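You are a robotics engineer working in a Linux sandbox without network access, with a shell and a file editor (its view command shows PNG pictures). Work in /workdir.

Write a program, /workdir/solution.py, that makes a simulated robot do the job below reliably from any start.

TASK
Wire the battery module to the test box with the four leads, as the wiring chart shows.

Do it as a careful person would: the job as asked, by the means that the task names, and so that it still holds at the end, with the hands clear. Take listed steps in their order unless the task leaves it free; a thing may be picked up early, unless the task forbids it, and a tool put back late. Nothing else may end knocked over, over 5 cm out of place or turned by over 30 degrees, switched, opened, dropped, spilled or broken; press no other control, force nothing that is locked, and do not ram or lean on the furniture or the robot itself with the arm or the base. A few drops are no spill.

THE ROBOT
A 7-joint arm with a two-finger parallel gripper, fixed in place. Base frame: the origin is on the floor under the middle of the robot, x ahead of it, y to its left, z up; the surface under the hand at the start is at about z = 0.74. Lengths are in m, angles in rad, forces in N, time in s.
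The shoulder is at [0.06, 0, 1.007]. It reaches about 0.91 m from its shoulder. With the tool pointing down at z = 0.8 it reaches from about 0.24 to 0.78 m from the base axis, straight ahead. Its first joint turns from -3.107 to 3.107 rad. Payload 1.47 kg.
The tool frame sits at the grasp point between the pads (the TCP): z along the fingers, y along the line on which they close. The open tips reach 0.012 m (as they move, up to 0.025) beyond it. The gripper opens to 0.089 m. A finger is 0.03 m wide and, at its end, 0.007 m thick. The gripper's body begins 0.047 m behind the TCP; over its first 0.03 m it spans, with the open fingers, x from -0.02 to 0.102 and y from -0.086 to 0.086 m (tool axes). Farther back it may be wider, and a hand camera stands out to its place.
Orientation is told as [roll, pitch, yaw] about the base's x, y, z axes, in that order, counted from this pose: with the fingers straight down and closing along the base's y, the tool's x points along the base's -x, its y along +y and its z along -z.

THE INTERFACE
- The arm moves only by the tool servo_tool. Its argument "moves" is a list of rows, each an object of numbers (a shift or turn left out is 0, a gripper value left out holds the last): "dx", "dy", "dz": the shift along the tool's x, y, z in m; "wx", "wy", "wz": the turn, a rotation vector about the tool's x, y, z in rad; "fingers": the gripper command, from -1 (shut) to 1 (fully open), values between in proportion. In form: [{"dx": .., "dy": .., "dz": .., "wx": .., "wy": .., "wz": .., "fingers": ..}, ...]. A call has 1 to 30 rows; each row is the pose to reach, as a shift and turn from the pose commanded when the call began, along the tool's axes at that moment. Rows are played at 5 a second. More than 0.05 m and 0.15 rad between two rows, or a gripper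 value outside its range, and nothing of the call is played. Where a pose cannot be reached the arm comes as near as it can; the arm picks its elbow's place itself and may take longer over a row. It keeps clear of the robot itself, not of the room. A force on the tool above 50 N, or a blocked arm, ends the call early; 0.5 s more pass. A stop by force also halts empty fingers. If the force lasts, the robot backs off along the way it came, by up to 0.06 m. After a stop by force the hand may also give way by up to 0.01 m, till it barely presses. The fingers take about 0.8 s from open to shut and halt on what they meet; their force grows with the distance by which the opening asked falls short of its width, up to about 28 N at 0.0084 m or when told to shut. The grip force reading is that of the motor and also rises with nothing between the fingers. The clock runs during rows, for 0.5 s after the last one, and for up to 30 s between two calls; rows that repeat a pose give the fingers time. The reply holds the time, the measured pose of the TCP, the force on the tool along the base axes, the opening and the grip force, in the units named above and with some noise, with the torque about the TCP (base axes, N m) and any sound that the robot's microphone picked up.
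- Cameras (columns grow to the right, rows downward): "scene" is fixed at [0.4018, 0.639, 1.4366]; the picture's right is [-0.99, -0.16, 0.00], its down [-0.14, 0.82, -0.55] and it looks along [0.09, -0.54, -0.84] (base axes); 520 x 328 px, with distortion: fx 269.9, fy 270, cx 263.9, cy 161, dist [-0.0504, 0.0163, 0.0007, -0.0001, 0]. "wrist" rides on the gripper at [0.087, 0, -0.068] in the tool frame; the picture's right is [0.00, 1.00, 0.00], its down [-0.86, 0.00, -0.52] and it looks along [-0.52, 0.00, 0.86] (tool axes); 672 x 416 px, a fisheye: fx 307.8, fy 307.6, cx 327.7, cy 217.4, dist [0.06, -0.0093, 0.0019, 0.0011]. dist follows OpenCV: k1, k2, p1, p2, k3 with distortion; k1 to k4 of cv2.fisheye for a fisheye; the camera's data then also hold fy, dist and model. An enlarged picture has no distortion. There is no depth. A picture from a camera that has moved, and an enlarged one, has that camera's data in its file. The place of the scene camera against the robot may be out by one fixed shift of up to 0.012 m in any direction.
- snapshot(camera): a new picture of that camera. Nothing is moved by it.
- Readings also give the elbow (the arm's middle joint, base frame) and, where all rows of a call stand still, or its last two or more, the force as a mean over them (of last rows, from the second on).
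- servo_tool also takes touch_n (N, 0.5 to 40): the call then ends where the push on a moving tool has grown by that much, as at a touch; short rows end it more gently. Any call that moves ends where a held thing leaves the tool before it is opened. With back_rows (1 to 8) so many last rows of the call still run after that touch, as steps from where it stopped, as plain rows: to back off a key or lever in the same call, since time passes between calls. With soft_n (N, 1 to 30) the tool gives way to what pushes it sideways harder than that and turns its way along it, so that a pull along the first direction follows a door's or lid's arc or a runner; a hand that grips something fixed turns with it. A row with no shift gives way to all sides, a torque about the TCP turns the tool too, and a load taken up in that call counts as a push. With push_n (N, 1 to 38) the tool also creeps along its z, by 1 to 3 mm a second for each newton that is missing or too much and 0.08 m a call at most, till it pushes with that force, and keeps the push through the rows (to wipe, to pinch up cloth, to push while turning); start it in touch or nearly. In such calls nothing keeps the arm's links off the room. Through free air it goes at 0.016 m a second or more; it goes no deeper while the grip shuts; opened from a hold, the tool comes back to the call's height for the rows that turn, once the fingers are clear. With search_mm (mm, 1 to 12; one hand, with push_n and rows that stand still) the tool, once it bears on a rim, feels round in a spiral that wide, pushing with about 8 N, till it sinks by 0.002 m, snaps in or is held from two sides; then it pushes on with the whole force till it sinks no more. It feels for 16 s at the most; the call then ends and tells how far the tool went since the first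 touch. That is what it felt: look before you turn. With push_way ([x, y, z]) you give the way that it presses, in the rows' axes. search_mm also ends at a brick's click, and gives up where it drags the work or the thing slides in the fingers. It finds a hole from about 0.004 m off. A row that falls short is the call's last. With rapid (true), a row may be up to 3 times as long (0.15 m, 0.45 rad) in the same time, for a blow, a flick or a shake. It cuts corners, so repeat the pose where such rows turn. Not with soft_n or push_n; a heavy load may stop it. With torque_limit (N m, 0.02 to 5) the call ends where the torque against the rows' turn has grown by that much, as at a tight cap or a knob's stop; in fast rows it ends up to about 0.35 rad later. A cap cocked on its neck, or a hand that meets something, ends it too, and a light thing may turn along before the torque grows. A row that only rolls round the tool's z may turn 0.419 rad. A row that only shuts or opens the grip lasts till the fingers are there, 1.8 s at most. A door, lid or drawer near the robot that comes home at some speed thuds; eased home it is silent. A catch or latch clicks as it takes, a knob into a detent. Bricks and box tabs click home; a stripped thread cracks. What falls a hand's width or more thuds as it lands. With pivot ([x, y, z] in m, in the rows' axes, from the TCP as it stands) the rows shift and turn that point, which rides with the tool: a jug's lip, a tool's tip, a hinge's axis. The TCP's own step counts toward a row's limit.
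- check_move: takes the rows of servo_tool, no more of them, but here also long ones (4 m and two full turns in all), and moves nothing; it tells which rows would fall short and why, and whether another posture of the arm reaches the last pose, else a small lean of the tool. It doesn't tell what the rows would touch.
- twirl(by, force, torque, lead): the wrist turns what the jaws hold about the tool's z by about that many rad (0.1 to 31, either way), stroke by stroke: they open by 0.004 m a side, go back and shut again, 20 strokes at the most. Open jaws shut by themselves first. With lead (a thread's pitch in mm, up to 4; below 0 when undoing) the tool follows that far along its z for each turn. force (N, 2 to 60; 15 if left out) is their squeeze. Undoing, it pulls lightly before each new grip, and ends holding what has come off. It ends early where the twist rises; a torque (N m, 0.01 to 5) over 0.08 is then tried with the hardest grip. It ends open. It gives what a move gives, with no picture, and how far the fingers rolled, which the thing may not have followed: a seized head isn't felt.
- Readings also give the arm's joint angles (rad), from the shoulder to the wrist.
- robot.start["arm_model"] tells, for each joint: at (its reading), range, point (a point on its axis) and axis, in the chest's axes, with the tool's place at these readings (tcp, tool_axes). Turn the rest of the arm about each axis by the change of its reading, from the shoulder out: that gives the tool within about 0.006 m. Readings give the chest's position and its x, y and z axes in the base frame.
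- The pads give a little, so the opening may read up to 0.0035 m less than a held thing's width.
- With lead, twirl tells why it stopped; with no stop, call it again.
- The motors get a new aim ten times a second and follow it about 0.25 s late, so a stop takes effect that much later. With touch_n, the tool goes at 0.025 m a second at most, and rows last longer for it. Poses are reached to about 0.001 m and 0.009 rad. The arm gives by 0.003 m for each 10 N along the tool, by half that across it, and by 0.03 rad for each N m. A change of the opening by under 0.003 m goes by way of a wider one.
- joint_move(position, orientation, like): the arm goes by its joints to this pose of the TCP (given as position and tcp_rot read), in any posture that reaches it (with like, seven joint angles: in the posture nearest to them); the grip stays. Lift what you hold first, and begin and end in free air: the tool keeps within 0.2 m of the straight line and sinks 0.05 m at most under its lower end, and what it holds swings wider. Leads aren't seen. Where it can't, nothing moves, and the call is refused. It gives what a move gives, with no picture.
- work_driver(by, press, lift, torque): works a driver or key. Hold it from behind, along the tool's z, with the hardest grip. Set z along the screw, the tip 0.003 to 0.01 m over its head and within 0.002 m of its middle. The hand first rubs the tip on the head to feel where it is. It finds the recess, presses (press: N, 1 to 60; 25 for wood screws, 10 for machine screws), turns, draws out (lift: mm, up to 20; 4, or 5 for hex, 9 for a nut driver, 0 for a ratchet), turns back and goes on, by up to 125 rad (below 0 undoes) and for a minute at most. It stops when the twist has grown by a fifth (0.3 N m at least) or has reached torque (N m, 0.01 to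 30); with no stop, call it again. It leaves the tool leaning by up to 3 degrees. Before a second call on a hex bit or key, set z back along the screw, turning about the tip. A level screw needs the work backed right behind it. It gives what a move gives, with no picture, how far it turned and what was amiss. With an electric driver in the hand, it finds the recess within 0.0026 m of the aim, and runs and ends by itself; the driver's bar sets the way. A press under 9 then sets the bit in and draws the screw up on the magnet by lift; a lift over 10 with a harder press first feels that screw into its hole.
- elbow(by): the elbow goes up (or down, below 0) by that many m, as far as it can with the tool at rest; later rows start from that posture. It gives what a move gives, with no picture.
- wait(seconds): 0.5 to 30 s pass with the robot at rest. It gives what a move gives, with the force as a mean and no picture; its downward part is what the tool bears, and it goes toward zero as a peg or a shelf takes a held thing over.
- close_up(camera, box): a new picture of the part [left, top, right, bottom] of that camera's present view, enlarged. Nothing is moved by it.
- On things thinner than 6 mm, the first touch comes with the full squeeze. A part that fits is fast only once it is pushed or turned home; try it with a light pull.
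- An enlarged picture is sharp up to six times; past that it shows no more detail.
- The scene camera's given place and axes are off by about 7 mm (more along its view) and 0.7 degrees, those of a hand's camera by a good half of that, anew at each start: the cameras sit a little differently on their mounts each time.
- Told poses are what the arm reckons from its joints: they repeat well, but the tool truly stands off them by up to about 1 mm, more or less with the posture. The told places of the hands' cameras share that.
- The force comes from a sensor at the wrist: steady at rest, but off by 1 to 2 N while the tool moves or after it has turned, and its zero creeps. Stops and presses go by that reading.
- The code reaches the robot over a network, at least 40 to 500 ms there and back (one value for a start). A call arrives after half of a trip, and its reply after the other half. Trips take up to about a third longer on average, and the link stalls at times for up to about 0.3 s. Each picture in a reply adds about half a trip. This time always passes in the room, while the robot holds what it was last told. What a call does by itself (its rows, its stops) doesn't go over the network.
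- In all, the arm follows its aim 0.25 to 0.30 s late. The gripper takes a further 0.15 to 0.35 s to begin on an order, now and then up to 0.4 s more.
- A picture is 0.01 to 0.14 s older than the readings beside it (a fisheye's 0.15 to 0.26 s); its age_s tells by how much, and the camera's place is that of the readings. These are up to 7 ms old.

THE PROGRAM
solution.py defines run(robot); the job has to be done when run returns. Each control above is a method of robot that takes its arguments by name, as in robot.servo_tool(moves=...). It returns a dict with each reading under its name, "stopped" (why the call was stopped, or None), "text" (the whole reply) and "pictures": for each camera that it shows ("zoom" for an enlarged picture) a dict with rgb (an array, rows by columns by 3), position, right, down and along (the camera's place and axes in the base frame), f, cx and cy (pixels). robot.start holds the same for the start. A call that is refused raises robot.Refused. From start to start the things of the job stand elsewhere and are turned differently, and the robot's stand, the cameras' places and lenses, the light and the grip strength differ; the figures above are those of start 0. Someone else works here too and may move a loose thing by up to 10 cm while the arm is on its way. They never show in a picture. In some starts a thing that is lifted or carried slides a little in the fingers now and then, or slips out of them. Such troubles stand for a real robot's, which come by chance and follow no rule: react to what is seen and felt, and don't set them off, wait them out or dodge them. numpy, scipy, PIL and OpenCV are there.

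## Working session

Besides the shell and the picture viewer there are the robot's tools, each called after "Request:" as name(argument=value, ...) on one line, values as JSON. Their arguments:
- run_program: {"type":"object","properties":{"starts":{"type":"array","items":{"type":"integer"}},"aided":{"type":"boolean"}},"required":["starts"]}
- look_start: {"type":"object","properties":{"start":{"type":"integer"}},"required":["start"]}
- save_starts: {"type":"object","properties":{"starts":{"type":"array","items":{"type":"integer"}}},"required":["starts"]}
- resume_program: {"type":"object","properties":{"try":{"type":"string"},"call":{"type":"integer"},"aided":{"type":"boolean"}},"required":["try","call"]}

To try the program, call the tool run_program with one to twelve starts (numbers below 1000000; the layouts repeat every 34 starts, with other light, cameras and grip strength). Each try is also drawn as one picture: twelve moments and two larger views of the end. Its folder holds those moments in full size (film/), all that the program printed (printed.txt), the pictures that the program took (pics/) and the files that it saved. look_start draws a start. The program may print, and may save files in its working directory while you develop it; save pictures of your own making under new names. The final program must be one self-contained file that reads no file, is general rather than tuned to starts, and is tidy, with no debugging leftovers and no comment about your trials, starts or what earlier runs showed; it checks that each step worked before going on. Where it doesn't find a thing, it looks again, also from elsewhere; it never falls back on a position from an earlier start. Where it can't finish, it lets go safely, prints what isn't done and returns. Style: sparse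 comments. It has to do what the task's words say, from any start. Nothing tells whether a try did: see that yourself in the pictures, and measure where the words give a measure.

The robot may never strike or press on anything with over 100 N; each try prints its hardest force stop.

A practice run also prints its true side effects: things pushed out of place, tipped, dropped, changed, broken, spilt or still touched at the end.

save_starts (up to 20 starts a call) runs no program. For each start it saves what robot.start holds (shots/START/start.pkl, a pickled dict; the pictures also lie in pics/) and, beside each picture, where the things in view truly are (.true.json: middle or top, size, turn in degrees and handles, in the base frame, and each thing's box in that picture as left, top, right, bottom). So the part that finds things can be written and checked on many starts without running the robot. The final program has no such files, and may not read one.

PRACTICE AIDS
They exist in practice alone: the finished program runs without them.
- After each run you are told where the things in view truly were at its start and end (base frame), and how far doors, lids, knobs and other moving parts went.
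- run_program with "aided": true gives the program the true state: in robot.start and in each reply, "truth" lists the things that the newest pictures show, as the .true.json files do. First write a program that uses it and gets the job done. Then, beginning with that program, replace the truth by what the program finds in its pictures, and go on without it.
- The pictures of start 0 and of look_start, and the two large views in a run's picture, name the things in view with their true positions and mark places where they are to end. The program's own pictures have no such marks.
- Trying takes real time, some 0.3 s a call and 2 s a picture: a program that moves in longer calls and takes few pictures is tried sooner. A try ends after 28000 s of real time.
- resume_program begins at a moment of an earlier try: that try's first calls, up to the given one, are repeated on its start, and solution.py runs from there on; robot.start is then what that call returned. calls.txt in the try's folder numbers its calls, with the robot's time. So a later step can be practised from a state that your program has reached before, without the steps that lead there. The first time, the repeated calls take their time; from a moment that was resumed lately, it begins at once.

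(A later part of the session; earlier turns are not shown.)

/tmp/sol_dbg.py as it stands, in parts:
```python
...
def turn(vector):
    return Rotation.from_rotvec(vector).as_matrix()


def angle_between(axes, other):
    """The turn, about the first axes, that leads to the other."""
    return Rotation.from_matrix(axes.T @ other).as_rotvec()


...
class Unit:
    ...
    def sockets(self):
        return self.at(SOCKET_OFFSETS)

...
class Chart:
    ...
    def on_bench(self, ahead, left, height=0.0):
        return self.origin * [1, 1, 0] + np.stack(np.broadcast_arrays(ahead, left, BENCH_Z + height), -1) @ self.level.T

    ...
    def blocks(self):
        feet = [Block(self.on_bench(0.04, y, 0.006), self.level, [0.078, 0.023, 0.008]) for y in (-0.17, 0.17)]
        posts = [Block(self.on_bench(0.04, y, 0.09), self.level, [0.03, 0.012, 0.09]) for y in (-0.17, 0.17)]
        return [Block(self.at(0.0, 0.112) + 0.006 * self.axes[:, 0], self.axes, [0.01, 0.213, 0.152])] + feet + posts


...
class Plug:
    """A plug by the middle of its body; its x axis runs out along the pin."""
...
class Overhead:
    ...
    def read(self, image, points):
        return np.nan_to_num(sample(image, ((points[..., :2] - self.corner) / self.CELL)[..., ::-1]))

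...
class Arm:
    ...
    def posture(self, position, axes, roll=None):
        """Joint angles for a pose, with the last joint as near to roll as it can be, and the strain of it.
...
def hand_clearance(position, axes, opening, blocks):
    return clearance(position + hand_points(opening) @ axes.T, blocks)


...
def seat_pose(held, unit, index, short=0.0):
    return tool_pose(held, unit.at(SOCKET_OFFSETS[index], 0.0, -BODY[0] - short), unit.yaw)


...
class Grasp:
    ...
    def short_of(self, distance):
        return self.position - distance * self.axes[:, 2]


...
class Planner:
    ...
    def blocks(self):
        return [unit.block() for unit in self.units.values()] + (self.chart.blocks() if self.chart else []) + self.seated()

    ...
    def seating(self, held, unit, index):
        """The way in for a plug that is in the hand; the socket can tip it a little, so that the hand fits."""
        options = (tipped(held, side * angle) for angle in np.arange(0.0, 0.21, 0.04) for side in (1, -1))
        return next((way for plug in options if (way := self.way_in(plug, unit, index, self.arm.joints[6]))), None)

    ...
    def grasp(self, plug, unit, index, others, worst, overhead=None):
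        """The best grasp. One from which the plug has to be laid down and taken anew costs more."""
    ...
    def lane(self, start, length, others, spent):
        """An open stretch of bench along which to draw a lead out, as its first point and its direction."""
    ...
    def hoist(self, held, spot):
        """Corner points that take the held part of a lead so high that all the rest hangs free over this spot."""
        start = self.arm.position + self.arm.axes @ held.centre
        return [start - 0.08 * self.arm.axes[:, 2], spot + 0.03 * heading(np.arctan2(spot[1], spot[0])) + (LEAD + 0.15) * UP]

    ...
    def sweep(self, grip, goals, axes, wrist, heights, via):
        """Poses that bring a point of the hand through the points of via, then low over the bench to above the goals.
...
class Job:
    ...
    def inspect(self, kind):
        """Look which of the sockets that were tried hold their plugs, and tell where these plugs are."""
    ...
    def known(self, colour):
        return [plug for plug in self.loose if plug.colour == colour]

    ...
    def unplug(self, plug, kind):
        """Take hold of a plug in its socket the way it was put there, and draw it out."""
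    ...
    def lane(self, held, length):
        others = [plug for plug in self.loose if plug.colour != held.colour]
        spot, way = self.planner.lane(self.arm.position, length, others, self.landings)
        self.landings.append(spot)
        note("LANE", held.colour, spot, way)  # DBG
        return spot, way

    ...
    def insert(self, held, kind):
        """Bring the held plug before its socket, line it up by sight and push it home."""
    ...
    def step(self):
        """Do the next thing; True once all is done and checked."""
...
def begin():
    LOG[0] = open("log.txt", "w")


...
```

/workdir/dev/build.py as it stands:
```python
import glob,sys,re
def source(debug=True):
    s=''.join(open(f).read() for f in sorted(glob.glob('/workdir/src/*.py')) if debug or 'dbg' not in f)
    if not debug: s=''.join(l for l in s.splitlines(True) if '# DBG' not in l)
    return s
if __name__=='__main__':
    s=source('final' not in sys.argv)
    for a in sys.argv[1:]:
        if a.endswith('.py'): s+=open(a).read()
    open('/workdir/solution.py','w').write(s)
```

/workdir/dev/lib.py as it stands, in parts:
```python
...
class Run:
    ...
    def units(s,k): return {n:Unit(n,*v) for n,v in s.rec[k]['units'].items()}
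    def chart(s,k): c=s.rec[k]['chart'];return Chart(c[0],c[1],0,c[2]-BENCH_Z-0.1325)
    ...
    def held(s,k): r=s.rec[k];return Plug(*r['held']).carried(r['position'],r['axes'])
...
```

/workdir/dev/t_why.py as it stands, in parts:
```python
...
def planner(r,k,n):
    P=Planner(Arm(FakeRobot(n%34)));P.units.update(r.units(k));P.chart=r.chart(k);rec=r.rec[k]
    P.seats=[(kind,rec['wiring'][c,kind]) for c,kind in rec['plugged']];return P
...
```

```bash
cd /workdir; cat dev/lib.py dev/t_why.py dev/t_sweep.py dev/t_stat.py dev/t_det.py dev/log.sh dev/pics.py
```

```text
import sys,pickle,json,glob,os,time
sys.path.insert(0,'/workdir/dev')
from build import source
from show import mont
from geo import pic
open('/tmp/sol_dbg.py','w').write(source())
exec(compile(source(),'/tmp/sol_dbg.py','exec'))
LOG[0]=open('/dev/null','w') if not os.environ.get('V') else None
np.set_printoptions(precision=4,suppress=True,linewidth=200)
def bgr(a): return np.nan_to_num(a).clip(0,255).astype(np.uint8)[...,::-1].copy()
OUT='/workdir/dev/img/o.png'
class Run:
    def __init__(s,n):
        s.dir=sorted(glob.glob(f'/workdir/runs/{n}*'))[0] if not str(n).startswith('/') else n
        s.rec=pickle.load(open(s.dir+'/records.pkl','rb'))
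        s.files=sorted((f for f in glob.glob(s.dir+'/pics/*.png') if not os.path.basename(f).startswith('000_')),key=lambda f:int(os.path.basename(f).split('_')[0]))
    def view(s,k,mount=None): return View(pic(s.files[k]),s.rec[k]['mount'] if mount is None else mount)
    def units(s,k): return {n:Unit(n,*v) for n,v in s.rec[k]['units'].items()}
    def chart(s,k): c=s.rec[k]['chart'];return Chart(c[0],c[1],0,c[2]-BENCH_Z-0.1325)
    def hand(s,k): r=s.rec[k];return [b.carried(r['position'],r['axes']).grown(0.002) for b in finger_blocks(r['opening'])]
    def covered(s,k):
        v=s.view(k);U=s.units(k);r=s.rec[k]
        seats=[Plug(c,U[n].at(SOCKET_OFFSETS[r['wiring'][c,n]],0,-BODY[0]),turn(U[n].yaw*UP)).block() for c,n in r['plugged']]
        v.cover(s.hand(k)+[b.grown(0.002) for b in [u.block() for u in U.values()]+s.chart(k).blocks()+seats]);return v
    def held(s,k): r=s.rec[k];return Plug(*r['held']).carried(r['position'],r['axes'])
    def im(s,k,g=0.7):
        im=bgr(255*(s.view(k).rgb/255)**g);cv2.putText(im,str(k),(4,26),0,0.9,(0,255,255),2);return im
def outline(im,v,p,col=(0,255,0)):
    for u in v.project(p.place(p.outline(v)[0])): cv2.circle(im,tuple(np.round(u*4).astype(int).tolist()),6,col,-1,cv2.LINE_AA,2)
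exec(open('/workdir/dev/lib.py').read())
class FakeRobot:
    def __init__(s,n): s.start=pickle.load(open(f'/workdir/shots/{n}/start.pkl','rb'))
def planner(r,k,n):
    P=Planner(Arm(FakeRobot(n%34)));P.units.update(r.units(k));P.chart=r.chart(k);rec=r.rec[k]
    P.seats=[(kind,rec['wiring'][c,kind]) for c,kind in rec['plugged']];return P
if __name__=='__main__' and len(sys.argv)>1:
    r=Run(sys.argv[1]);k=int(sys.argv[2]);P=planner(r,k,int(sys.argv[1].split('start')[1]));c,kind=sys.argv[3:5]
    o=Overhead(r.covered(k),r.chart(k));pl=o.plugs();u=P.units[kind];i=r.rec[k]['wiring'][c,kind]
    for p in pl:
      if p.colour==c:
        print(p.centre,np.degrees(p.yaw))
        for lean in (0.38,0.28,0.18,0.08,-0.06):
            g=Grasp(p,0.0,lean,0.0,0.008,0.024,0.0)
            pos,ax=seat_pose(g.held,u,i)
            print(lean,'crowd',P.crowding(g,pl),'post',[(round(x[1],2),round(x[2],2)) for x in P.postures(g)],'room',round(hand_clearance(pos,ax,RELEASE,P.blocks()),4),
              [[(lambda f:f and (round(f[0][6],2),round(f[1],2)))(P.arm.posture(pp,ax,roll)) for pp in (pos,pos-0.085*u.inward+0.04*UP)] for roll in (2,-2)])
exec(open('/workdir/dev/t_why.py').read().split("if __name__")[0])
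r=Run('013_start7');P=planner(r,52,7);u=P.units['box'];a=P.arm
for yaw in (-80,-140,170,90,0):
    p=Plug('yellow',[0.5007,-0.3981,0.7465],turn(np.radians(yaw)*UP));t=time.time()
    g=P.grasp(p,u,2,[],2.0);print(yaw,g.args,round(g.cost,2),g.direct,g.joints[6].round(2),round(time.time()-t,1))
    a.position,a.axes=g.short_of(0.08),g.axes;a.joints=a.posture(a.position,a.axes,g.joints[6])[0];a.opening=0.013
    sc=P.seat_cost(g.held,u,2,a.joints[6])
    if not sc: continue
    c=u.sockets()[2]-0.065*u.inward
    poses=P.sweep(g.held.centre,c,tool_pose(g.held,c,u.yaw)[1],(0.085,0.115),sc[1])
    q=a.joints[6];Q=[]
    for pp in poses: f=a.posture(*pp,q);q=f[0][6] if f else q;Q.append(round(float(q),1) if f else None)
    full=[(a.position,a.axes)]+poses
    print(sc,len(poses),Q[::6],'maxrot',max(np.linalg.norm(angle_between(x[1],y[1])) for x,y in zip(full,full[1:])).round(3),'end',np.linalg.norm(angle_between(poses[-1][1],tool_pose(g.held,c,u.yaw)[1])).round(4))
exec(open('/workdir/dev/t_why.py').read().split("if __name__")[0])
from multiprocessing import Pool
W={('black','module'):3,('black','box'):1,('red','module'):1,('red','box'):0,('blue','module'):2,('blue','box'):3,('yellow','module'):0,('yellow','box'):2}
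def truth(n):
    T=[]
    for f in glob.glob(f'/workdir/shots/{n}/pics/*.true.json'):
        for x in json.load(open(f))['things']:
            if not any(y['name']==x['name'] and y['centre']==x['centre'] for y in T): T.append(x)
    P=Planner(Arm(FakeRobot(n)))
    for name,kind in (('battery module','module'),('test box','box')):
        x=[x for x in T if x['name']==name]
        if x:
            yaw=np.radians(x[0]['yaw']+90);P.units[kind]=Unit(kind,np.r_[x[0]['centre'][:2],0.785]-0.065*heading(yaw),yaw)
    pl=[Plug(x['name'].split()[0],np.r_[x['centre'][:2],max(0.7465,x['centre'][2])],turn(np.radians(x['yaw']+90)*UP)) for x in T if x['name'].endswith('plug')]
    return P,pl,T
def one(n):
    P,pl,T=truth(n);out=f'{n:2d}'
    if len(P.units)<2: return out+' units?'
    for c in COLOURS:
        near,far=('module','box') if c in('black','red') else ('box','module')
        out+=f' |{c[:3]}'
        for p in [p for p in pl if p.colour==c]:
            g=P.grasp(p,P.units[near],W[c,near],[o for o in pl if o.colour!=c],2.2)
            out+=f" {g.cost if g else 9:.1f}/{100*clearance(p.centre,P.blocks()):.0f}/{100*np.linalg.norm(p.centre[:2]):.0f}"
    return out
if __name__=='__main__':
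    with Pool(os.cpu_count()) as p: print('\n'.join(p.map(one,range(34))))
exec(open('/workdir/dev/lib.py').read())
r=Run(sys.argv[1]);ims=[]
for k in map(int,sys.argv[2:]):
    v=r.covered(k);t=time.time();o=Overhead(v,r.chart(k));t1=time.time();P=o.plugs();t2=time.time()
    print(k,f'{t1-t:.1f} {t2-t1:.1f}',*[f"{p.colour}{p.centre.round(3)} {np.degrees(p.yaw):.0f} t{p.trust:.1f} q{p.quality:.2f};" for p in P])
    im=r.im(k,1)
    for p in P: outline(im,v,p)
    m=bgr(o.rgb)//2;m[~o.known]//=3
    for c,col in zip(COLOURS,((255,255,255),(0,0,255),(255,80,0),(0,255,255))): m=np.maximum(m,(o.maps[c][...,None]*col).astype(np.uint8))
    m=m[::-1,::-1];f=min(330/m.shape[0],400/m.shape[1])
    ims+=[cv2.resize(im,None,fx=330/im.shape[0],fy=330/im.shape[0],interpolation=cv2.INTER_AREA),cv2.resize(m,None,fx=f,fy=f,interpolation=cv2.INTER_AREA)]
mont(ims,OUT,4)
#!/bin/bash
# usage: log.sh RUNGLOB [pattern-to-drop]
for d in /workdir/runs/$1*; do echo "== $d"; awk '/^  \./{t=$2;next} /^PIC/{p=$2;next} {print "#"p,int(t)"s",$0}' $d/log.txt | grep -v " order \| chart \| unit \| wiring \| hole \[-\?0\. \| s in \[${2:+\|$2}" | sed 's/np.float64//g; s/ 0\.7465\]/]/g; s/3\.141592653589793/pi/g; s/\([0-9]\.[0-9]\{4\}\)[0-9]*/\1/g; s/0\.\([0-9]\)/.\1/g; s/ free [^(N]*/ /; s/, /,/g; s/held \([a-z]*\) \[[^]]*\]/held \1/; s/  */ /g' | cut -c1-${W:-170}; done
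exec(open('/workdir/dev/lib.py').read())
r=Run(sys.argv[1]);mont([r.im(int(k)) for k in sys.argv[4:]],OUT,int(sys.argv[2]),int(sys.argv[3]))
```

```bash
cd /workdir; nproc; cat > dev/t_sweep.py <<'E'
exec(open('/workdir/dev/t_why.py').read().split("if __name__")[0])
from multiprocessing import Pool
def one(args):
  run,x,y,yaw,colour,kind=args
  r=Run(run);k=20;n=int(run.split('start')[1]);P=planner(r,k,n);P.seats=[];a=P.arm;u=P.units[kind];i=r.rec[k]['wiring'][colour,kind]
  c=P.chart.on_bench(x,y,0.0065)
  p=Plug(colour,c,turn(np.radians(yaw)*UP))
  g=P.grasp(p,u,i,[],2.0)
  if not g: return f'{args} no grasp'
  a.position,a.axes=g.short_of(0.08),g.axes;a.joints=a.posture(a.position,a.axes,g.joints[6])[0];a.opening=0.013
  way=P.seating(g.held,u,i)
  if not way: return f'{args} no way'
  t=time.time()
  spot,w=P.lane(a.position,0.06,[],[])
  co=P.hoist(g.held,spot);via=[*co,co[-1]-0.13*UP,co[-1]-0.19*UP+0.2*w]
  goal=u.sockets()[i]-0.065*u.inward
  poses=P.sweep(g.held.centre,[goal],seat_pose(way.plug,u,i)[1],way.wrist,CARRY_HEIGHTS,via)
  t=time.time()-t
  q=a.joints[6];Q=[]
  for pp in poses: f=a.posture(*pp,q);q=f[0][6] if f else q;Q.append(f)
  full=[(a.position,a.axes)]+poses
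  tilt=max(np.arccos(-pp[1][2,2]) for pp in poses)
  return f"{args} spot {spot[:2].round(2)} way {w[:2].round(2)} rows {len(poses)} miss {[j for j,f in enumerate(Q) if f is None]} strain {max(f[1] for f in Q if f):.2f} rot {max(np.linalg.norm(angle_between(x[1],y[1])) for x,y in zip(full,full[1:])):.3f} step {max(np.linalg.norm(x[0]-y[0]) for x,y in zip(full,full[1:])):.3f} tilt {tilt:.2f} q7 {a.joints[6]:.1f}->{q:.1f}/{way.wrist:.1f} room {min(hand_clearance(*pp,0.013,P.blocks()) for pp in poses):.3f} t {t:.1f}"
if __name__=='__main__':
  J=[]
  for run in ('014_start35','014_start50','014_start55','014_start42'):
    J+=[(run,-0.25,0.4,30,'black','module'),(run,-0.1,0.38,-100,'red','module'),(run,-0.25,-0.4,170,'blue','box'),(run,-0.1,-0.36,10,'yellow','box'),(run,-0.35,0.05,60,'yellow','box')]
  with Pool(os.cpu_count()) as p: print('\n'.join(p.map(one,J)))
E
time python3 dev/t_sweep.py
```

```text
2multiprocessing.pool.RemoteTraceback: 
"""
Traceback (most recent call last):
  File "/workdir/dev/t_sweep.py", line 5, in one
    r=Run(run);k=20;n=int(run.split('start')[1]);P=planner(r,k,n);P.seats=[];a=P.arm;u=P.units[kind];i=r.rec[k]['wiring'][colour,kind]
                                                                                                       ~~~~~~~~~~~~~~~~~~^^^^^^^^^^^^^
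KeyError: ('yellow', 'box')
"""

The above exception was the direct cause of the following exception:

Traceback (most recent call last):
  File "/workdir/dev/t_sweep.py", line 28, in <module>
    with Pool(os.cpu_count()) as p: print('\n'.join(p.map(one,J)))
                                                    ~~~~~^^^^^^^
KeyError: ('yellow', 'box')

real	0m24.176s
user	0m46.980s
sys	0m0.144s
```

```bash
cd /workdir; sed -i 's/r=Run(run);k=20;/r=Run(run);k=-1;/' dev/t_sweep.py; time python3 dev/t_sweep.py; for r in 35 50 55 42; do grep -m3 "TROUBLE\|wiring" runs/014_start$r/log.txt | cut -c1-200; done
```

```text
TROUBLE the sockets of the box are unclear
TROUBLE the sockets of the box are unclear
TROUBLE the sockets of the box are unclear
wiring {('black', 'module'): 3, ('red', 'module'): 1, ('blue', 'module'): 2, ('yellow', 'module'): 0, ('black', 'box'): 1, ('red', 'box'): 0, ('blue', 'box'): 3, ('yellow', 'box'): 2}
TROUBLE the yellow plug is not where it was seen
TROUBLE the yellow cable was missed
wiring {('black', 'module'): 3, ('red', 'module'): 1, ('blue', 'module'): 2, ('yellow', 'module'): 0, ('black', 'box'): 1, ('red', 'box'): 0, ('blue', 'box'): 3, ('yellow', 'box'): 2}
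TROUBLE the hand met something
TROUBLE the black plug is not where it was seen
wiring {('black', 'module'): 3, ('red', 'module'): 1, ('blue', 'module'): 2, ('yellow', 'module'): 0, ('black', 'box'): 1, ('red', 'box'): 0, ('blue', 'box'): 3, ('yellow', 'box'): 2}
TROUBLE there is no room to take the black plug
TROUBLE the black cable was missedmultiprocessing.pool.RemoteTraceback: 
"""
Traceback (most recent call last):
  File "/workdir/dev/t_sweep.py", line 5, in one
    r=Run(run);k=-1;n=int(run.split('start')[1]);P=planner(r,k,n);P.seats=[];a=P.arm;u=P.units[kind];i=r.rec[k]['wiring'][colour,kind]
                                                                                                       ~~~~~~~~~~~~~~~~~~^^^^^^^^^^^^^
KeyError: ('yellow', 'box')
"""

The above exception was the direct cause of the following exception:

Traceback (most recent call last):
  File "/workdir/dev/t_sweep.py", line 28, in <module>
    with Pool(os.cpu_count()) as p: print('\n'.join(p.map(one,J)))
                                                    ~~~~~^^^^^^^
KeyError: ('yellow', 'box')

real	0m24.135s
user	0m46.946s
sys	0m0.111s
```

```bash
cd /workdir; diff dev/src_014/b_units.py src/b_units.py; diff dev/src_014/c_chart.py src/c_chart.py; cat dev/t_disc.py; sed -i "s/'014_start35',/'014_start48',/" dev/t_sweep.py; time python3 dev/t_sweep.py
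```

```text
exec(open('/workdir/dev/lib.py').read().replace("exec(compile(source(),","exec(compile(source().replace('        centre = centre + fit[:2]','        print(index,centre,fit,good.sum(),end=\" | \");centre = centre + fit[:2]').replace('            if good.sum() < 40:','            if good.sum() < 40 and not print(index,centre,\"few\",limit,good.sum()):'),"))
r=Run(sys.argv[1]);ims=[]
for k in map(int,sys.argv[3:]):
    u=r.units(k)[sys.argv[2]];v=r.view(k);print('PIC',k,u.middle,u.yaw)
    for i in range(4): print(find_disc(v,u,i,0.012) is not None)
    g=lattice(np.arange(0.03,-0.03,-0.0002),np.arange(0.1,-0.1,-0.0002));ims.append(bgr(sample(v.rgb,v.project(u.at(g[...,1],g[...,0])))))
mont(ims,OUT,2)
('014_start48', -0.25, 0.4, 30, 'black', 'module') spot [0.5  0.45] way [-0.51 -0.86] rows 72 miss [] strain 0.02 rot 0.043 step 0.020 tilt 0.98 q7 -2.9->-3.0/-2.9 room 0.057 t 1.8
('014_start48', -0.1, 0.38, -100, 'red', 'module') no grasp
('014_start48', -0.25, -0.4, 170, 'blue', 'box') spot [ 0.55 -0.35] way [-0.84  0.54] rows 72 miss [] strain 0.04 rot 0.063 step 0.020 tilt 0.97 q7 -0.4->3.0/3.0 room 0.057 t 2.7
('014_start48', -0.1, -0.36, 10, 'yellow', 'box') spot [ 0.57 -0.3 ] way [-0.89  0.47] rows 72 miss [] strain 0.14 rot 0.041 step 0.020 tilt 0.97 q7 2.4->3.0/3.0 room 0.057 t 1.8
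('014_start48', -0.35, 0.05, 60, 'yellow', 'box') spot [ 0.52 -0.25] way [-0.9   0.43] rows 77 miss [] strain 0.14 rot 0.050 step 0.020 tilt 0.86 q7 2.0->3.0/3.0 room 0.057 t 1.1
('014_start50', -0.25, 0.4, 30, 'black', 'module') spot [0.55 0.35] way [-0.85 -0.53] rows 82 miss [] strain 0.25 rot 0.048 step 0.020 tilt 0.98 q7 3.0->2.7/2.6 room 0.057 t 1.6
('014_start50', -0.1, 0.38, -100, 'red', 'module') spot [0.55 0.35] way [-0.85 -0.53] rows 78 miss [] strain 0.26 rot 0.052 step 0.020 tilt 1.00 q7 -0.7->-3.0/-3.0 room 0.053 t 1.8
('014_start50', -0.25, -0.4, 170, 'blue', 'box') spot [ 0.53 -0.43] way [-0.78  0.63] rows 71 miss [] strain 0.04 rot 0.067 step 0.020 tilt 1.02 q7 -0.2->3.0/3.0 room 0.042 t 3.6
('014_start50', -0.1, -0.36, 10, 'yellow', 'box') spot [ 0.53 -0.43] way [-0.78  0.63] rows 73 miss [] strain 0.13 rot 0.042 step 0.020 tilt 0.99 q7 2.3->3.0/3.0 room 0.050 t 1.7
('014_start50', -0.35, 0.05, 60, 'yellow', 'box') no grasp
('014_start55', -0.25, 0.4, 30, 'black', 'module') spot [0.57 0.33] way [-0.87 -0.5 ] rows 75 miss [] strain 0.38 rot 0.042 step 0.020 tilt 1.01 q7 -3.0->-3.0/-3.0 room 0.019 t 1.8
('014_start55', -0.1, 0.38, -100, 'red', 'module') no grasp
('014_start55', -0.25, -0.4, 170, 'blue', 'box') spot [ 0.57 -0.37] way [-0.84  0.54] rows 71 miss [] strain 0.00 rot 0.064 step 0.020 tilt 1.02 q7 -0.2->2.8/2.8 room 0.053 t 3.7
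('014_start55', -0.1, -0.36, 10, 'yellow', 'box') no way
('014_start55', -0.35, 0.05, 60, 'yellow', 'box') spot [0.57 0.33] way [-0.87 -0.5 ] rows 82 miss [] strain 0.00 rot 0.055 step 0.020 tilt 0.95 q7 1.9->2.9/2.8 room 0.057 t 1.6
('014_start42', -0.25, 0.4, 30, 'black', 'module') spot [0.48 0.28] way [-0.87 -0.5 ] rows 75 miss [] strain 0.18 rot 0.041 step 0.020 tilt 0.77 q7 3.0->2.3/2.2 room 0.057 t 0.9
('014_start42', -0.1, 0.38, -100, 'red', 'module') spot [0.58 0.3 ] way [-0.89 -0.46] rows 79 miss [] strain 0.00 rot 0.106 step 0.020 tilt 0.95 q7 -0.9->2.6/2.5 room 0.057 t 3.1
('014_start42', -0.25, -0.4, 170, 'blue', 'box') spot [ 0.43 -0.5 ] way [-0.65  0.76] rows 71 miss [] strain 0.00 rot 0.066 step 0.020 tilt 0.99 q7 -0.6->2.8/2.8 room 0.057 t 3.3
('014_start42', -0.1, -0.36, 10, 'yellow', 'box') spot [ 0.43 -0.5 ] way [-0.65  0.76] rows 73 miss [] strain 0.00 rot 0.042 step 0.020 tilt 1.00 q7 2.2->2.9/2.9 room 0.051 t 1.9
('014_start42', -0.35, 0.05, 60, 'yellow', 'box') spot [ 0.43 -0.5 ] way [-0.65  0.76] rows 78 miss [] strain 0.00 rot 0.052 step 0.020 tilt 1.04 q7 1.4->2.9/2.9 room 0.057 t 1.7
real	0m32.445s
user	1m1.571s
sys	0m0.135s
```

```bash
cd /workdir; cat src/b_units.py src/c_chart.py
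```

```text
class Unit:
    """The module or the test box, placed by the middle of its socket row and the way into its panel."""

    def __init__(self, kind, middle, yaw):
        self.kind, self.middle, self.yaw = kind, np.array(middle, float), float(yaw)
        self.face = None

    @property
    def inward(self):
        return heading(self.yaw)

    @property
    def left(self):
        return heading(self.yaw + np.pi / 2)

    def at(self, left, up=0.0, inward=0.0):
        left, up, inward = (np.asarray(v, float)[..., None] for v in (left, up, inward))
        return self.middle + left * self.left + up * UP + inward * self.inward

    def sockets(self):
        return self.at(SOCKET_OFFSETS)

    def block(self):
        height = UNIT_HEIGHT[self.kind]
        return Block(self.at(0.0, height / 2 - SOCKET_HEIGHT, UNIT_DEPTH / 2), turn(self.yaw * UP),
                     np.array([UNIT_DEPTH, UNIT_WIDTH, height]) / 2 + 0.001)


def find_units(view, chart):
    """Rows of four ringed holes: light rings on a dark panel are the module, dark on light the box."""
    spot = cv2.GaussianBlur(view.log, (0, 0), 2.2) - cv2.GaussianBlur(view.log, (0, 0), 0.9)
    rows, cols = np.nonzero((spot == ndimage.maximum_filter(spot, 3)) & (spot > 0.01))
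    near = np.stack(np.meshgrid([-1, 0, 1], [-1, 0, 1]), -1).reshape(-1, 2) + np.c_[cols, rows][:, None]
    weight = np.nan_to_num(np.maximum(sample(spot, near) - 0.5 * spot[rows, cols][:, None], 0)) + 1e-9
    uv = (near * weight[..., None]).sum(1) / weight.sum(1)[:, None]
    holes = view.meet(uv, (BENCH_Z + SOCKET_HEIGHT) * UP, UP)
    keep = (chart.bench_margin(holes) > 0.03) & (holes[:, 0] < chart.origin[0] - 0.1)
    holes = holes[keep][np.argsort(-spot[rows, cols][keep])[:700]]
    span = holes[:, None] - holes[None]
    length = np.linalg.norm(span, axis=-1)
    first, last = np.nonzero((np.abs(length - np.ptp(SOCKET_OFFSETS)) < 0.009) & (span[..., 1] > 0.4 * length))
    if not len(first):
        return {}
    left = span[first, last] / length[first, last][:, None]
    centres = holes[first][:, None] - span[first, last][:, None] * np.linspace(0, 1, 4)[:, None]
    angle = np.arange(8) * np.pi / 4
    ring = (left[:, None] * np.cos(angle)[:, None] + UP * np.sin(angle)[:, None])[:, None]
    hole = sample(view.log, view.project(centres))
    disc, outside = (sample(view.log, view.project(centres[:, :, None] + r * ring)) for r in (0.0058, 0.0122))
    disc, outside = np.sort(disc), np.sort(outside)
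    depth = disc[..., 1] - hole
    contrast = {"module": (disc[..., 1] - outside[..., -2]) / 3, "box": outside[..., 1] - disc[..., -2]}
    found = {}
    for kind, step in contrast.items():
        marks = np.nan_to_num(np.minimum(step, depth), nan=-1.0)
        score = (marks.min(1) + marks.mean(1)) / 2
        best = np.argmax(score)
        note("unit", kind, score[best], marks[best].min(), centres[best].mean(0))  # DBG
        if marks[best].min() > 0.02 and score[best] > {"module": 0.24, "box": 0.06}[kind]:
            found[kind] = Unit(kind, centres[best].mean(0), np.arctan2(-left[best, 0], left[best, 1]))
    return found


def find_disc(view, unit, index, reach=0.004):
    """The pixel of a socket's middle, from the rim of its ring, or None."""
    sign = 1.0 if unit.kind == "box" else -1.0
    angle = np.linspace(0, 2 * np.pi, 72, endpoint=False)
    way = np.c_[np.cos(angle), np.sin(angle)]
    radii = DISC_RADIUS + np.arange(-0.0024, 0.00241, 0.0001)
    grey = cv2.GaussianBlur(view.rgb.mean(2), (0, 0), 0.8)

    def look(image, places):
        return sample(image, view.project(unit.at(places[..., 0], places[..., 1])))

    steps = np.arange(-reach, reach + 1e-6, 0.0007)
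    tries = np.stack(np.meshgrid(steps, steps), -1).reshape(-1, 1, 2) + [SOCKET_OFFSETS[index], 0.0]
    inner, outer = (look(view.log, tries + way[::3] * (DISC_RADIUS + d)) for d in (-0.0014, 0.0014))
    centre = tries[np.argmax(np.nan_to_num(np.clip(sign * (outer - inner), -0.2, 0.2)).mean(1)), 0]
    for _ in range(2):
        slope = np.nan_to_num(sign * np.diff(look(grey, centre + way[:, None] * radii[:, None]), axis=1))
        peak = ndimage.uniform_filter1d(slope, 3, axis=1).max(1, keepdims=True)
        weight = np.maximum(slope - 0.5 * peak, 0) + 1e-9
        rim = (weight * (radii[1:] + radii[:-1]) / 2).sum(1) / weight.sum(1)
        basis = np.c_[way, np.ones(len(way))]
        good = peak[:, 0] > 0.4 * np.percentile(peak, 75)
        for limit in (0.0008, 0.0004, 0.0003):
            if good.sum() < 40:
                return None
            fit = np.linalg.lstsq(basis[good], rim[good], rcond=None)[0]
            good = np.abs(basis @ fit - rim) < limit
        centre = centre + fit[:2]
    if good.sum() < 45 or abs(fit[2] - DISC_RADIUS) > 0.0014:
        return None
    return view.project(unit.at(*centre))


def adjust(units, sightings, mount, free_mount):
    """Fit the units' places, and the camera's mount if asked, to (view, kind, socket, pixel) sightings."""
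    start = np.concatenate([mount] + [[*unit.middle, unit.yaw] for unit in units])
    loose = np.array([0.003, 0.003, 0.007] + [0.006] * 3) * (1.0 if free_mount else 1e-4)

    def misfit(values):
        for k, unit in enumerate(units):
            unit.middle, unit.yaw = values[6 + 4 * k:9 + 4 * k].copy(), values[9 + 4 * k]
        places = {unit.kind: unit.sockets() for unit in units}
        for view in {s[0] for s in sightings}:
            view.remount(values[:6])
        errors = [np.cross(view.rays(pixel), places[kind][k] - view.origin) / 0.0008 for view, kind, k, pixel in sightings]
        heights = [np.arcsinh((unit.middle[2] - BENCH_Z - SOCKET_HEIGHT) / 0.001) for unit in units]
        return np.concatenate(errors + [heights, (values[:6] - (0 if free_mount else mount)) / loose])

    values = least_squares(misfit, start, x_scale=0.001, max_nfev=40).x
    return values[:6], 0.0008 * np.sqrt(np.mean(misfit(values)[:3 * len(sightings)] ** 2))


def find_hole(view, unit, index):
    """A socket's hole on the panel's plane, seen from close by, or None."""
    grid = lattice(np.arange(-0.012, 0.012, 0.0002), np.arange(-0.012, 0.012, 0.0002))
    points = unit.at(SOCKET_OFFSETS[index] + grid[..., 0], grid[..., 1])
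    shade = cv2.GaussianBlur(np.nan_to_num(sample(view.log, view.project(points))), (0, 0), 1.5)
    radius = np.linalg.norm(lattice(np.arange(-20, 21), np.arange(-20, 21)), axis=-1) * 0.0002
    ring, core = (radius > 0.003) & (radius < 0.004), radius < 0.0013
    contrast = (cv2.erode(shade, ring.astype(np.uint8)) - cv2.filter2D(shade, -1, core / core.sum()))[20:-20, 20:-20]
    row, col = np.unravel_index(np.argmax(contrast), contrast.shape)
    if contrast[row, col] < 0.25:
        return None
    around = shade[row:row + 41, col:col + 41]
    dark = (around < (np.median(around[ring]) + around[core].mean()) / 2) & (radius < 0.0035)
    return points[row:row + 41, col:col + 41][dark].mean(0)


LABEL_BAND = lattice(np.arange(-0.096, 0.097, 0.003), np.arange(0.011, 0.037, 0.004)).reshape(-1, 2)


def label_band(view, unit, poses):
    """The lettering over the sockets, blurred, as it shows for each shift (inward, left) and turn of the unit."""
    blur = 0.0017 * view.focal[0] / np.linalg.norm(unit.middle - view.origin)
    image = np.where(view.free > 0, cv2.GaussianBlur(view.rgb.mean(2), (0, 0), blur), np.float32(np.nan))
    left, turned = LABEL_BAND[:, 0], poses[:, 2:]
    return sample(image, view.project(unit.at(poses[:, 1:2] + left * np.cos(turned), LABEL_BAND[:, 1],
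                                              poses[:, :1] - left * np.sin(turned))))


def match_panel(view, unit, searches):
    """The shift and turn at which the unit's lettering fits best, and how well."""
    best = np.zeros(3)
    for far, step, angle, angle_step in searches:
        steps = np.arange(-far, far + 1e-6, step)
        poses = best + lattice(steps, steps, np.arange(-angle, angle + 1e-6, angle_step)).reshape(-1, 3)
        scores = []
        for part in np.array_split(poses, len(poses) // 4000 + 1):
            seen = label_band(view, unit, part)
            valid = ~np.isnan(seen + unit.face)
            count = valid.sum(1, keepdims=True) + 1e-9
            a, b = (np.where(valid, v - np.where(valid, v, 0).sum(1, keepdims=True) / count, 0) for v in (seen, unit.face))
            scores.append((a * b).sum(1) / np.sqrt((a * a).sum(1) * (b * b).sum(1) + 1.0) * (valid.mean(1) > 0.35))
        scores = np.concatenate(scores)
        best = poses[np.argmax(scores)]
    return best, scores.max()


class Chart:
    """The wiring chart on its stand, placed by the middle of its lowest row. The stand is part of the bench."""

    SLOPE = 0.49
    ROWS = 0.051 * np.arange(4)
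    BAR_END, WORD = 0.084, 0.152

    def __init__(self, x, y, yaw, rise=0.0):
        self.origin, self.level = np.array([x, y, BENCH_Z + 0.1325 + rise]), turn(yaw * UP)
        self.axes = self.level @ turn([0.0, self.SLOPE, 0.0])

    def at(self, left, up):
        return self.origin + np.stack(np.broadcast_arrays(0.0, left, up), -1) @ self.axes.T

    def on_bench(self, ahead, left, height=0.0):
        return self.origin * [1, 1, 0] + np.stack(np.broadcast_arrays(ahead, left, BENCH_Z + height), -1) @ self.level.T

    def bench_margin(self, points):
        """How far points lie inside the bench top's edges."""
        local = (points - self.on_bench(-0.13, 0.0)) @ self.level
        return np.min([0.337, 0.62] - np.abs(local[..., :2]), axis=-1)

    def blocks(self):
        feet = [Block(self.on_bench(0.04, y, 0.006), self.level, [0.078, 0.023, 0.008]) for y in (-0.17, 0.17)]
        posts = [Block(self.on_bench(0.04, y, 0.09), self.level, [0.03, 0.012, 0.09]) for y in (-0.17, 0.17)]
        return [Block(self.at(0.0, 0.112) + 0.006 * self.axes[:, 0], self.axes, [0.01, 0.213, 0.152])] + feet + posts


def find_chart(view):
    """The chart's place from its four drawn leads, each darker than the paper around it, or None."""
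    ink = cv2.GaussianBlur(np.log(view.rgb.min(2) + 6.0), (0, 0), 0.7)
    ink[view.free == 0] = np.nan
    marks = [(0, 0), (0.01, 0.005), (-0.01, -0.005), (0.01, -0.005), (-0.01, 0.005)]
    paper = [(0, 0.017), (0, -0.017), (0.021, 0), (-0.024, -0.011), (-0.06, -0.011)]
    model = Chart(0.0, 0.0, 0.0)
    points = np.array([[model.at(side * (Chart.BAR_END + left), row + up) for left, up in marks + paper]
                       for row in Chart.ROWS for side in (1, -1)])
    best, score = np.array([0.85, 0.0, 0.0]), 0.0
    for span, step in (([0.3, 0.35, 0.0], [0.008, 0.006, 1.0]), ([0.016, 0.008, 0.15], [0.002, 0.002, 0.025])):
        tries = best + lattice(*(np.arange(-a, a + 1e-6, b) for a, b in zip(span, step))).reshape(-1, 3)
        placed = np.einsum("tij,mpj->tmpi", turn(tries[:, 2:] * UP), points) + (tries * [1, 1, 0])[:, None, None]
        shade = sample(ink, view.project(placed))
        bright, dark = shade[..., len(marks):], shade[..., :len(marks)]
        contrast = np.nan_to_num(bright.mean(-1) - dark.mean(-1) - bright.std(-1) - dark.std(-1))
        scores = np.clip(contrast, -0.5, 1.5).mean(1)
        best, score = tries[np.argmax(scores)], scores.max()
    note("chart", best, score)  # DBG
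    return Chart(*best) if score > 0.5 else None


def refine_chart(view, chart):
    """The chart's place from the middles of its drawn plugs in an enlarged picture, or None."""
    grid = lattice(np.arange(-0.026, 0.0261, 0.001), np.arange(-0.018, 0.0181, 0.001))
    marks, pixels = [], []
    for left, up in itertools.product((Chart.BAR_END, -Chart.BAR_END), Chart.ROWS):
        shade = sample(view.rgb.min(2), view.project(chart.at(left + grid[..., 0], up + grid[..., 1])))
        solid = ndimage.binary_opening(shade < np.mean(np.percentile(shade, [15, 85])), np.ones((12, 12)))
        if 450 < solid.sum() < 850:
            marks.append((left, up))
            pixels.append(view.project(chart.at(*(grid[solid].mean(0) + [left, up]))))
    if len(marks) < 6:
        return None
    fit = least_squares(lambda v: np.r_[(view.project(Chart(*v).at(*np.transpose(marks))) - pixels).ravel(), v[2] / 0.02],
                        [*chart.origin[:2], 0.0, 0.0], x_scale=0.01)
    note("chart fit", fit.x, len(marks), np.abs(fit.fun).max())  # DBG
    return Chart(*fit.x)


def word_shape(patch):
    """The lettering in a patch, cut to its ink and brought to one size, with its slimness."""
    grey = patch.mean(2)
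    if np.isnan(grey).any():
        return None
    ink = np.abs(grey - np.median(grey))
    ink = np.minimum(ink / np.percentile(ink, 98), 1.0)
    pieces, _ = ndimage.label(ndimage.binary_opening(ink > 0.55, np.ones((1, 3))))
    rim = np.r_[0, pieces[0], pieces[-1], pieces[:, 0], pieces[:, -1]]
    rows, cols = np.nonzero(~np.isin(pieces, rim) & (np.bincount(pieces.ravel())[pieces] > 30))
    if not len(rows):
        return None
    cut = ink[rows.min():rows.max() + 1, cols.min():cols.max() + 1]
    shape = cv2.GaussianBlur(cv2.resize(cut, (48, 16), interpolation=cv2.INTER_AREA), (0, 0), 0.8)
    return shape, np.log(cut.shape[1] / cut.shape[0])


def panel_words(view, unit):
    grid = lattice(np.linspace(0.035, 0.011, 60), np.linspace(0.023, -0.023, 115))
    return [word_shape(sample(view.rgb, view.project(unit.at(left + grid[..., 1], grid[..., 0])))) for left in SOCKET_OFFSETS]


def read_chart(view, chart, labels):
    """For each lead's colour and each unit, the socket whose label matches the chart's word; None if unclear."""
    def patch(left, up, wide, high):
        grid = lattice(np.arange(high, -high, -0.0006), np.arange(wide, -wide, -0.0006))
        return sample(view.rgb, view.project(chart.at(left + grid[..., 1], up + grid[..., 0])))

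    def best_order(costs, worst, lead):
        orders = sorted(itertools.permutations(range(4)), key=lambda order: costs[range(4), order].sum())
        first, second = (costs[range(4), order].sum() for order in orders[:2])
        note("order", orders[0], first, second)  # DBG
        return orders[0] if first < worst and second - first > lead else None

    drawn = np.array([patch(Chart.BAR_END, row, 0.008, 0.004).mean((0, 1)) / patch(0.04, row - 0.014, 0.01, 0.004).mean((0, 1))
                      for row in Chart.ROWS])
    rows = best_order(-np.array([tint(150 * drawn, colour) for colour in COLOURS]), -2.0, 0.5)
    wiring = {}
    for kind, side in (("module", 1), ("box", -1)):
        words = [word_shape(patch(side * Chart.WORD, row, 0.042, 0.016)) for row in Chart.ROWS]
        if rows is None or any(word is None for word in words):
            return None
        order = best_order(np.array([[np.abs(a[0] - b[0]).mean() + 0.3 * abs(a[1] - b[1]) for b in labels[kind]]
                                     for a in words]), 0.8, 0.2)
        if order is None:
            return None
        wiring.update({(colour, kind): order[row] for colour, row in zip(COLOURS, rows)})
    return wiring
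```

```bash
cd /workdir; W=150 dev/log.sh 014_start35 | head -20; diff <(grep -A28 "^def find_disc" runs/014_start35/solution.py 2>/dev/null) <(grep -A28 "^def find_disc" src/b_units.py) | head -40; ls runs/014_start35 | head
```

```text
== /workdir/runs/014_start35
#9 48s TROUBLE the sockets of the box are unclear
#16 78s TROUBLE the sockets of the box are unclear
#23 108s TROUBLE the sockets of the box are unclear
#30 138s TROUBLE the sockets of the box are unclear
#37 168s TROUBLE the sockets of the box are unclear
#44 199s TROUBLE the sockets of the box are unclear
#51 229s TROUBLE the sockets of the box are unclear
#58 259s TROUBLE the sockets of the box are unclear
#65 288s TROUBLE the sockets of the box are unclear
#72 319s TROUBLE the sockets of the box are unclear
#79 349s TROUBLE the sockets of the box are unclear
#86 379s TROUBLE the sockets of the box are unclear
#93 410s TROUBLE the sockets of the box are unclear
#100 440s TROUBLE the sockets of the box are unclear
#107 470s TROUBLE the sockets of the box are unclear
#114 501s TROUBLE the sockets of the box are unclear
#121 531s TROUBLE the sockets of the box are unclear
#128 560s TROUBLE the sockets of the box are unclear
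#135 590s TROUBLE the sockets of the box are unclear
6c6
<     radii = DISC_RADIUS + np.arange(-0.002, 0.00201, 0.0001)
---
>     radii = DISC_RADIUS + np.arange(-0.0024, 0.00241, 0.0001)
14c14
<     inner, outer = (look(view.log, tries + way[::3] * (DISC_RADIUS + d)) for d in (-0.001, 0.001))
---
>     inner, outer = (look(view.log, tries + way[::3] * (DISC_RADIUS + d)) for d in (-0.0014, 0.0014))
29c29
<     if good.sum() < 45 or abs(fit[2] - DISC_RADIUS) > 0.0008:
---
>     if good.sum() < 45 or abs(fit[2] - DISC_RADIUS) > 0.0014:
calls.txt
film
film.png
log.txt
pics
printed.txt
records.pkl
solution.py
```

```bash
cd /workdir; cat > dev/x_unplug.py <<'E'


def run(robot):
    begin()
    job = Job(robot)
    job.step()
    (colour, kind), = job.plugged
    job.misses += 2 * [plug.centre for plug in job.known(colour)]
    for plug in job.inspect(kind):
        job.insert(job.unplug(plug, kind), kind)
    job.step()
    job.inspect("module")
    job.inspect("box")
    print(job.plugged)
E
python3 dev/build.py dev/x_unplug.py
```

```text
(no output)
```

Request:
run_program(starts=[7,19,22])

```text
start 7: the program ran to its end; ended at 310 s after 117 calls; force stops 0; side effects: none; picture: runs/018_start7/film.png
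truly, at the start (base frame, m): red test lead middle [0.407, 0.475, 0.742]; red test plug middle [0.548, 0.417, 0.746], turned -121.0 degrees; red test plug middle [0.526, 0.379, 0.746], turned -121.0 degrees; black test lead middle [0.393, 0.27, 0.742]; black test plug middle [0.54, 0.315, 0.746], turned -81.0 degrees; black test plug middle [0.547, 0.272, 0.746], turned -81.0 degrees; yellow test lead middle [0.43, -0.332, 0.743]; yellow test plug middle [0.589, -0.335, 0.746], turned -100.0 degrees; yellow test plug middle [0.57, -0.353, 0.747], turned -82.0 degrees; blue test lead middle [0.516, -0.415, 0.744]; blue test plug middle [0.661, -0.441, 0.746], turned -104.0 degrees; blue test plug middle [0.657, -0.486, 0.746], turned -113.0 degrees; test box middle [0.57, -0.162, 0.798], turned -89.0 degrees; battery module middle [0.583, 0.106, 0.784], turned -82.0 degrees
truly, at the end (base frame, m): red test lead middle [0.373, 0.019, 0.757]; red test plug middle [0.491, -0.091, 0.785], turned -89.0 degrees; red test plug middle [0.502, 0.119, 0.785], turned -82.0 degrees; black test lead middle [0.392, 0.27, 0.742]; black test plug middle [0.536, 0.315, 0.746], turned -82.0 degrees; black test plug middle [0.547, 0.272, 0.746], turned -81.0 degrees; yellow test lead middle [0.43, -0.332, 0.743]; yellow test plug middle [0.589, -0.335, 0.746], turned -100.0 degrees; yellow test plug middle [0.57, -0.353, 0.747], turned -82.0 degrees; blue test lead middle [0.516, -0.415, 0.744]; blue test plug middle [0.661, -0.441, 0.746], turned -104.0 degrees; blue test plug middle [0.657, -0.486, 0.746], turned -113.0 degrees; test box middle [0.57, -0.162, 0.798], turned -89.0 degrees; battery module middle [0.583, 0.106, 0.784], turned -82.0 degrees
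{('red', 'module'), ('red', 'box')}

start 19: the program ran to its end; ended at 339 s after 115 calls; force stops 0; side effects: none; picture: runs/018_start19/film.png
truly, at the start (base frame, m): red test lead middle [0.432, 0.55, 0.742]; red test plug middle [0.583, 0.525, 0.746], turned -108.0 degrees; red test plug middle [0.569, 0.483, 0.746], turned -108.0 degrees; black test lead middle [0.455, 0.38, 0.742]; black test plug middle [0.607, 0.397, 0.746], turned -92.0 degrees; black test plug middle [0.606, 0.353, 0.746], turned -92.0 degrees; yellow test lead middle [0.508, -0.343, 0.742]; yellow test plug middle [0.63, -0.25, 0.746], turned -61.0 degrees; yellow test plug middle [0.651, -0.288, 0.746], turned -61.0 degrees; blue test lead middle [0.621, -0.357, 0.742]; blue test plug middle [0.737, -0.257, 0.746], turned -57.0 degrees; blue test plug middle [0.761, -0.294, 0.746], turned -57.0 degrees; test box middle [0.566, -0.066, 0.798], turned -83.0 degrees
truly, at the end (base frame, m): red test lead middle [0.351, 0.072, 0.749]; red test plug middle [0.454, 0.192, 0.785], turned -66.0 degrees; red test plug middle [0.479, -0.004, 0.785], turned -83.0 degrees; black test lead middle [0.455, 0.375, 0.742]; black test plug middle [0.607, 0.397, 0.746], turned -92.0 degrees; black test plug middle [0.606, 0.353, 0.746], turned -92.0 degrees; yellow test lead middle [0.508, -0.343, 0.742]; yellow test plug middle [0.63, -0.25, 0.746], turned -61.0 degrees; yellow test plug middle [0.651, -0.288, 0.746], turned -61.0 degrees; blue test lead middle [0.621, -0.357, 0.742]; blue test plug middle [0.737, -0.257, 0.746], turned -57.0 degrees; blue test plug middle [0.761, -0.294, 0.746], turned -57.0 degrees; test box middle [0.566, -0.066, 0.798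], turned -83.0 degrees; battery module middle [0.536, 0.201, 0.784], turned -66.0 degrees
{('red', 'box'), ('red', 'module')}

start 22: the program ran to its end; ended at 285 s after 111 calls; force stops 0; side effects: none; picture: runs/018_start22/film.png
truly, at the start (base frame, m): red test lead middle [0.456, 0.316, 0.742]; red test plug middle [0.609, 0.316, 0.746], turned -98.0 degrees; red test plug middle [0.603, 0.272, 0.746], turned -98.0 degrees; black test lead middle [0.555, 0.14, 0.742]; black test plug middle [0.69, 0.212, 0.746], turned -70.0 degrees; black test plug middle [0.705, 0.17, 0.746], turned -70.0 degrees; yellow test lead middle [0.573, -0.485, 0.742]; blue test lead middle [0.446, -0.479, 0.744]; blue test plug middle [0.591, -0.55, 0.747], turned -123.0 degrees; blue test plug middle [0.535, -0.601, 0.746], turned -129.0 degrees; battery module middle [0.705, -0.003, 0.784], turned -76.0 degrees
truly, at the end (base frame, m): red test lead middle [0.494, -0.088, 0.758]; red test plug middle [0.614, -0.202, 0.785], turned -108.0 degrees; red test plug middle [0.623, 0.001, 0.785], turned -76.0 degrees; black test lead middle [0.556, 0.137, 0.742]; black test plug middle [0.69, 0.212, 0.746], turned -70.0 degrees; black test plug middle [0.705, 0.17, 0.746], turned -70.0 degrees; yellow test lead middle [0.573, -0.485, 0.742]; yellow test plug middle [0.725, -0.494, 0.746], turned -84.0 degrees; blue test lead middle [0.446, -0.479, 0.744]; blue test plug middle [0.591, -0.55, 0.747], turned -123.0 degrees; blue test plug middle [0.535, -0.601, 0.746], turned -129.0 degrees; test box middle [0.666, -0.295, 0.798], turned -108.0 degrees; battery module middle [0.705, -0.003, 0.784], turned -76.0 degrees
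{('red', 'box'), ('red', 'module')}
```

```bash
cd /workdir; W=150 dev/log.sh 018 " scan\| in \[\| trace \| hole \| grasp \| mount \| panel "
```

```text
== /workdir/runs/018_start19
#11 59s CHOICE red module [.5796 .5272] (.0,.18,.0,.008,.024,.0) .1035 True
#13 108s held red .0127 change [.0002 .0005 -.0003 .0064 -.0188 -.0002] .8171 [.82]
#13 122s pushed 18 {'search_mm': 5} [-.0016 .0008 -.0009] True
#15 131s check red module [0. -0. .0003] .7765 False
#15 131s UNPLUG red module
#15 154s LANE red [.4497 .4996] [-.669 -.7433 -0.]
#16 226s held red .0127 change [-.0008 .0009 .0006 -.049 .0047 .0126] .8554 [.86]
#16 235s pushed 18 {} [.0001 -.0007 -.0004] True
#17 249s CHOICE red box [.3569 .4297 .7467] (.0,.18,.0,.008,.024,.0) 0 True
#19 297s held red .0127 change [-.0003 .0004 -.0006 -.0169 -.0196 -.0002] .7831 [.78]
#19 306s pushed 18 {} [-.0017 0. .0005] True
#21 326s check red module [.0001 .0001 .0002] .8837 False
#23 337s check red box [.0008 .0007 -.0001] .9651 False
== /workdir/runs/018_start22
#11 59s CHOICE red module [.5962 .2736] (.0,.18,.0,.008,.024,.0) .5216 True
#13 99s held red .0129 change [-.0005 .0005 -.0004 -.0186 -.0631 .0035] .7024 [.7,.77,.67,.73,.7]
#13 107s pushed 18 {} [-.0005 .0001 -.0001] True
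#15 122s check red module [-.0006 .0002 .0002] 1 False
#15 122s UNPLUG red module
#15 141s LANE red [.5216 -.1297] [-.9704 .2413 0.]
#16 206s held red .0129 change [.0006 .0005 .0002 -.0406 -.0619 -.0003] .7976 [.8]
#16 215s pushed 18 {'search_mm': 5} [-.0012 .0001 -.0016] True
#17 223s CHOICE red box [.4027 -.118 .7466] (.0,.18,.0,.008,.024,.0) .3099 True
#19 255s held red .0129 change [-.0008 .0004 0. -.0391 .0009 .0032] .8659 [.87]
#19 262s pushed 18 {} [-.0023 -.0002 .0008] True
#21 279s check red module [-.0003 .0001 .0002] .9767 False
#23 284s check red box [-.0001 -.0006 -.0002] .9884 False
== /workdir/runs/018_start7
#11 53s CHOICE red module [.5228 .3819] (.0,.18,.0,.008,.024,.0) 0 True
#13 93s held red .0128 change [0. .0002 .0002 -.0373 -.0049 -.0079] .8434 [.84]
#13 101s pushed 18 {} [-.0009 -.0002 -.0004] True
#15 115s check red module [-.0005 -.0005 .0001] .9535 False
#15 115s UNPLUG red module
#15 135s LANE red [.451 .4009] [-.7474 -.6643 -0.]
#16 205s held red .0128 change [.0004 .0002 .0003 -.0134 -.0012 .0056] .8675 [.87]
#16 212s pushed 18 {} [-.0002 -.0001 -.0007] True
#17 222s CHOICE red box [.3574 .3131] (.0,.18,.0,.008,.024,.0) .0111 True
#19 265s held red .0128 change [.0007 .0002 .0003 -.0342 -.0056 -.007] .75 [.75,.78,.83,.66,.73]
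#19 274s pushed 18 {} [-.0013 -.0001 .0005] True
#21 292s check red module [-.0006 -.0003 .0003] .7907 False
#23 302s check red box [.0003 -.0002 -.0001] .9884 False
```

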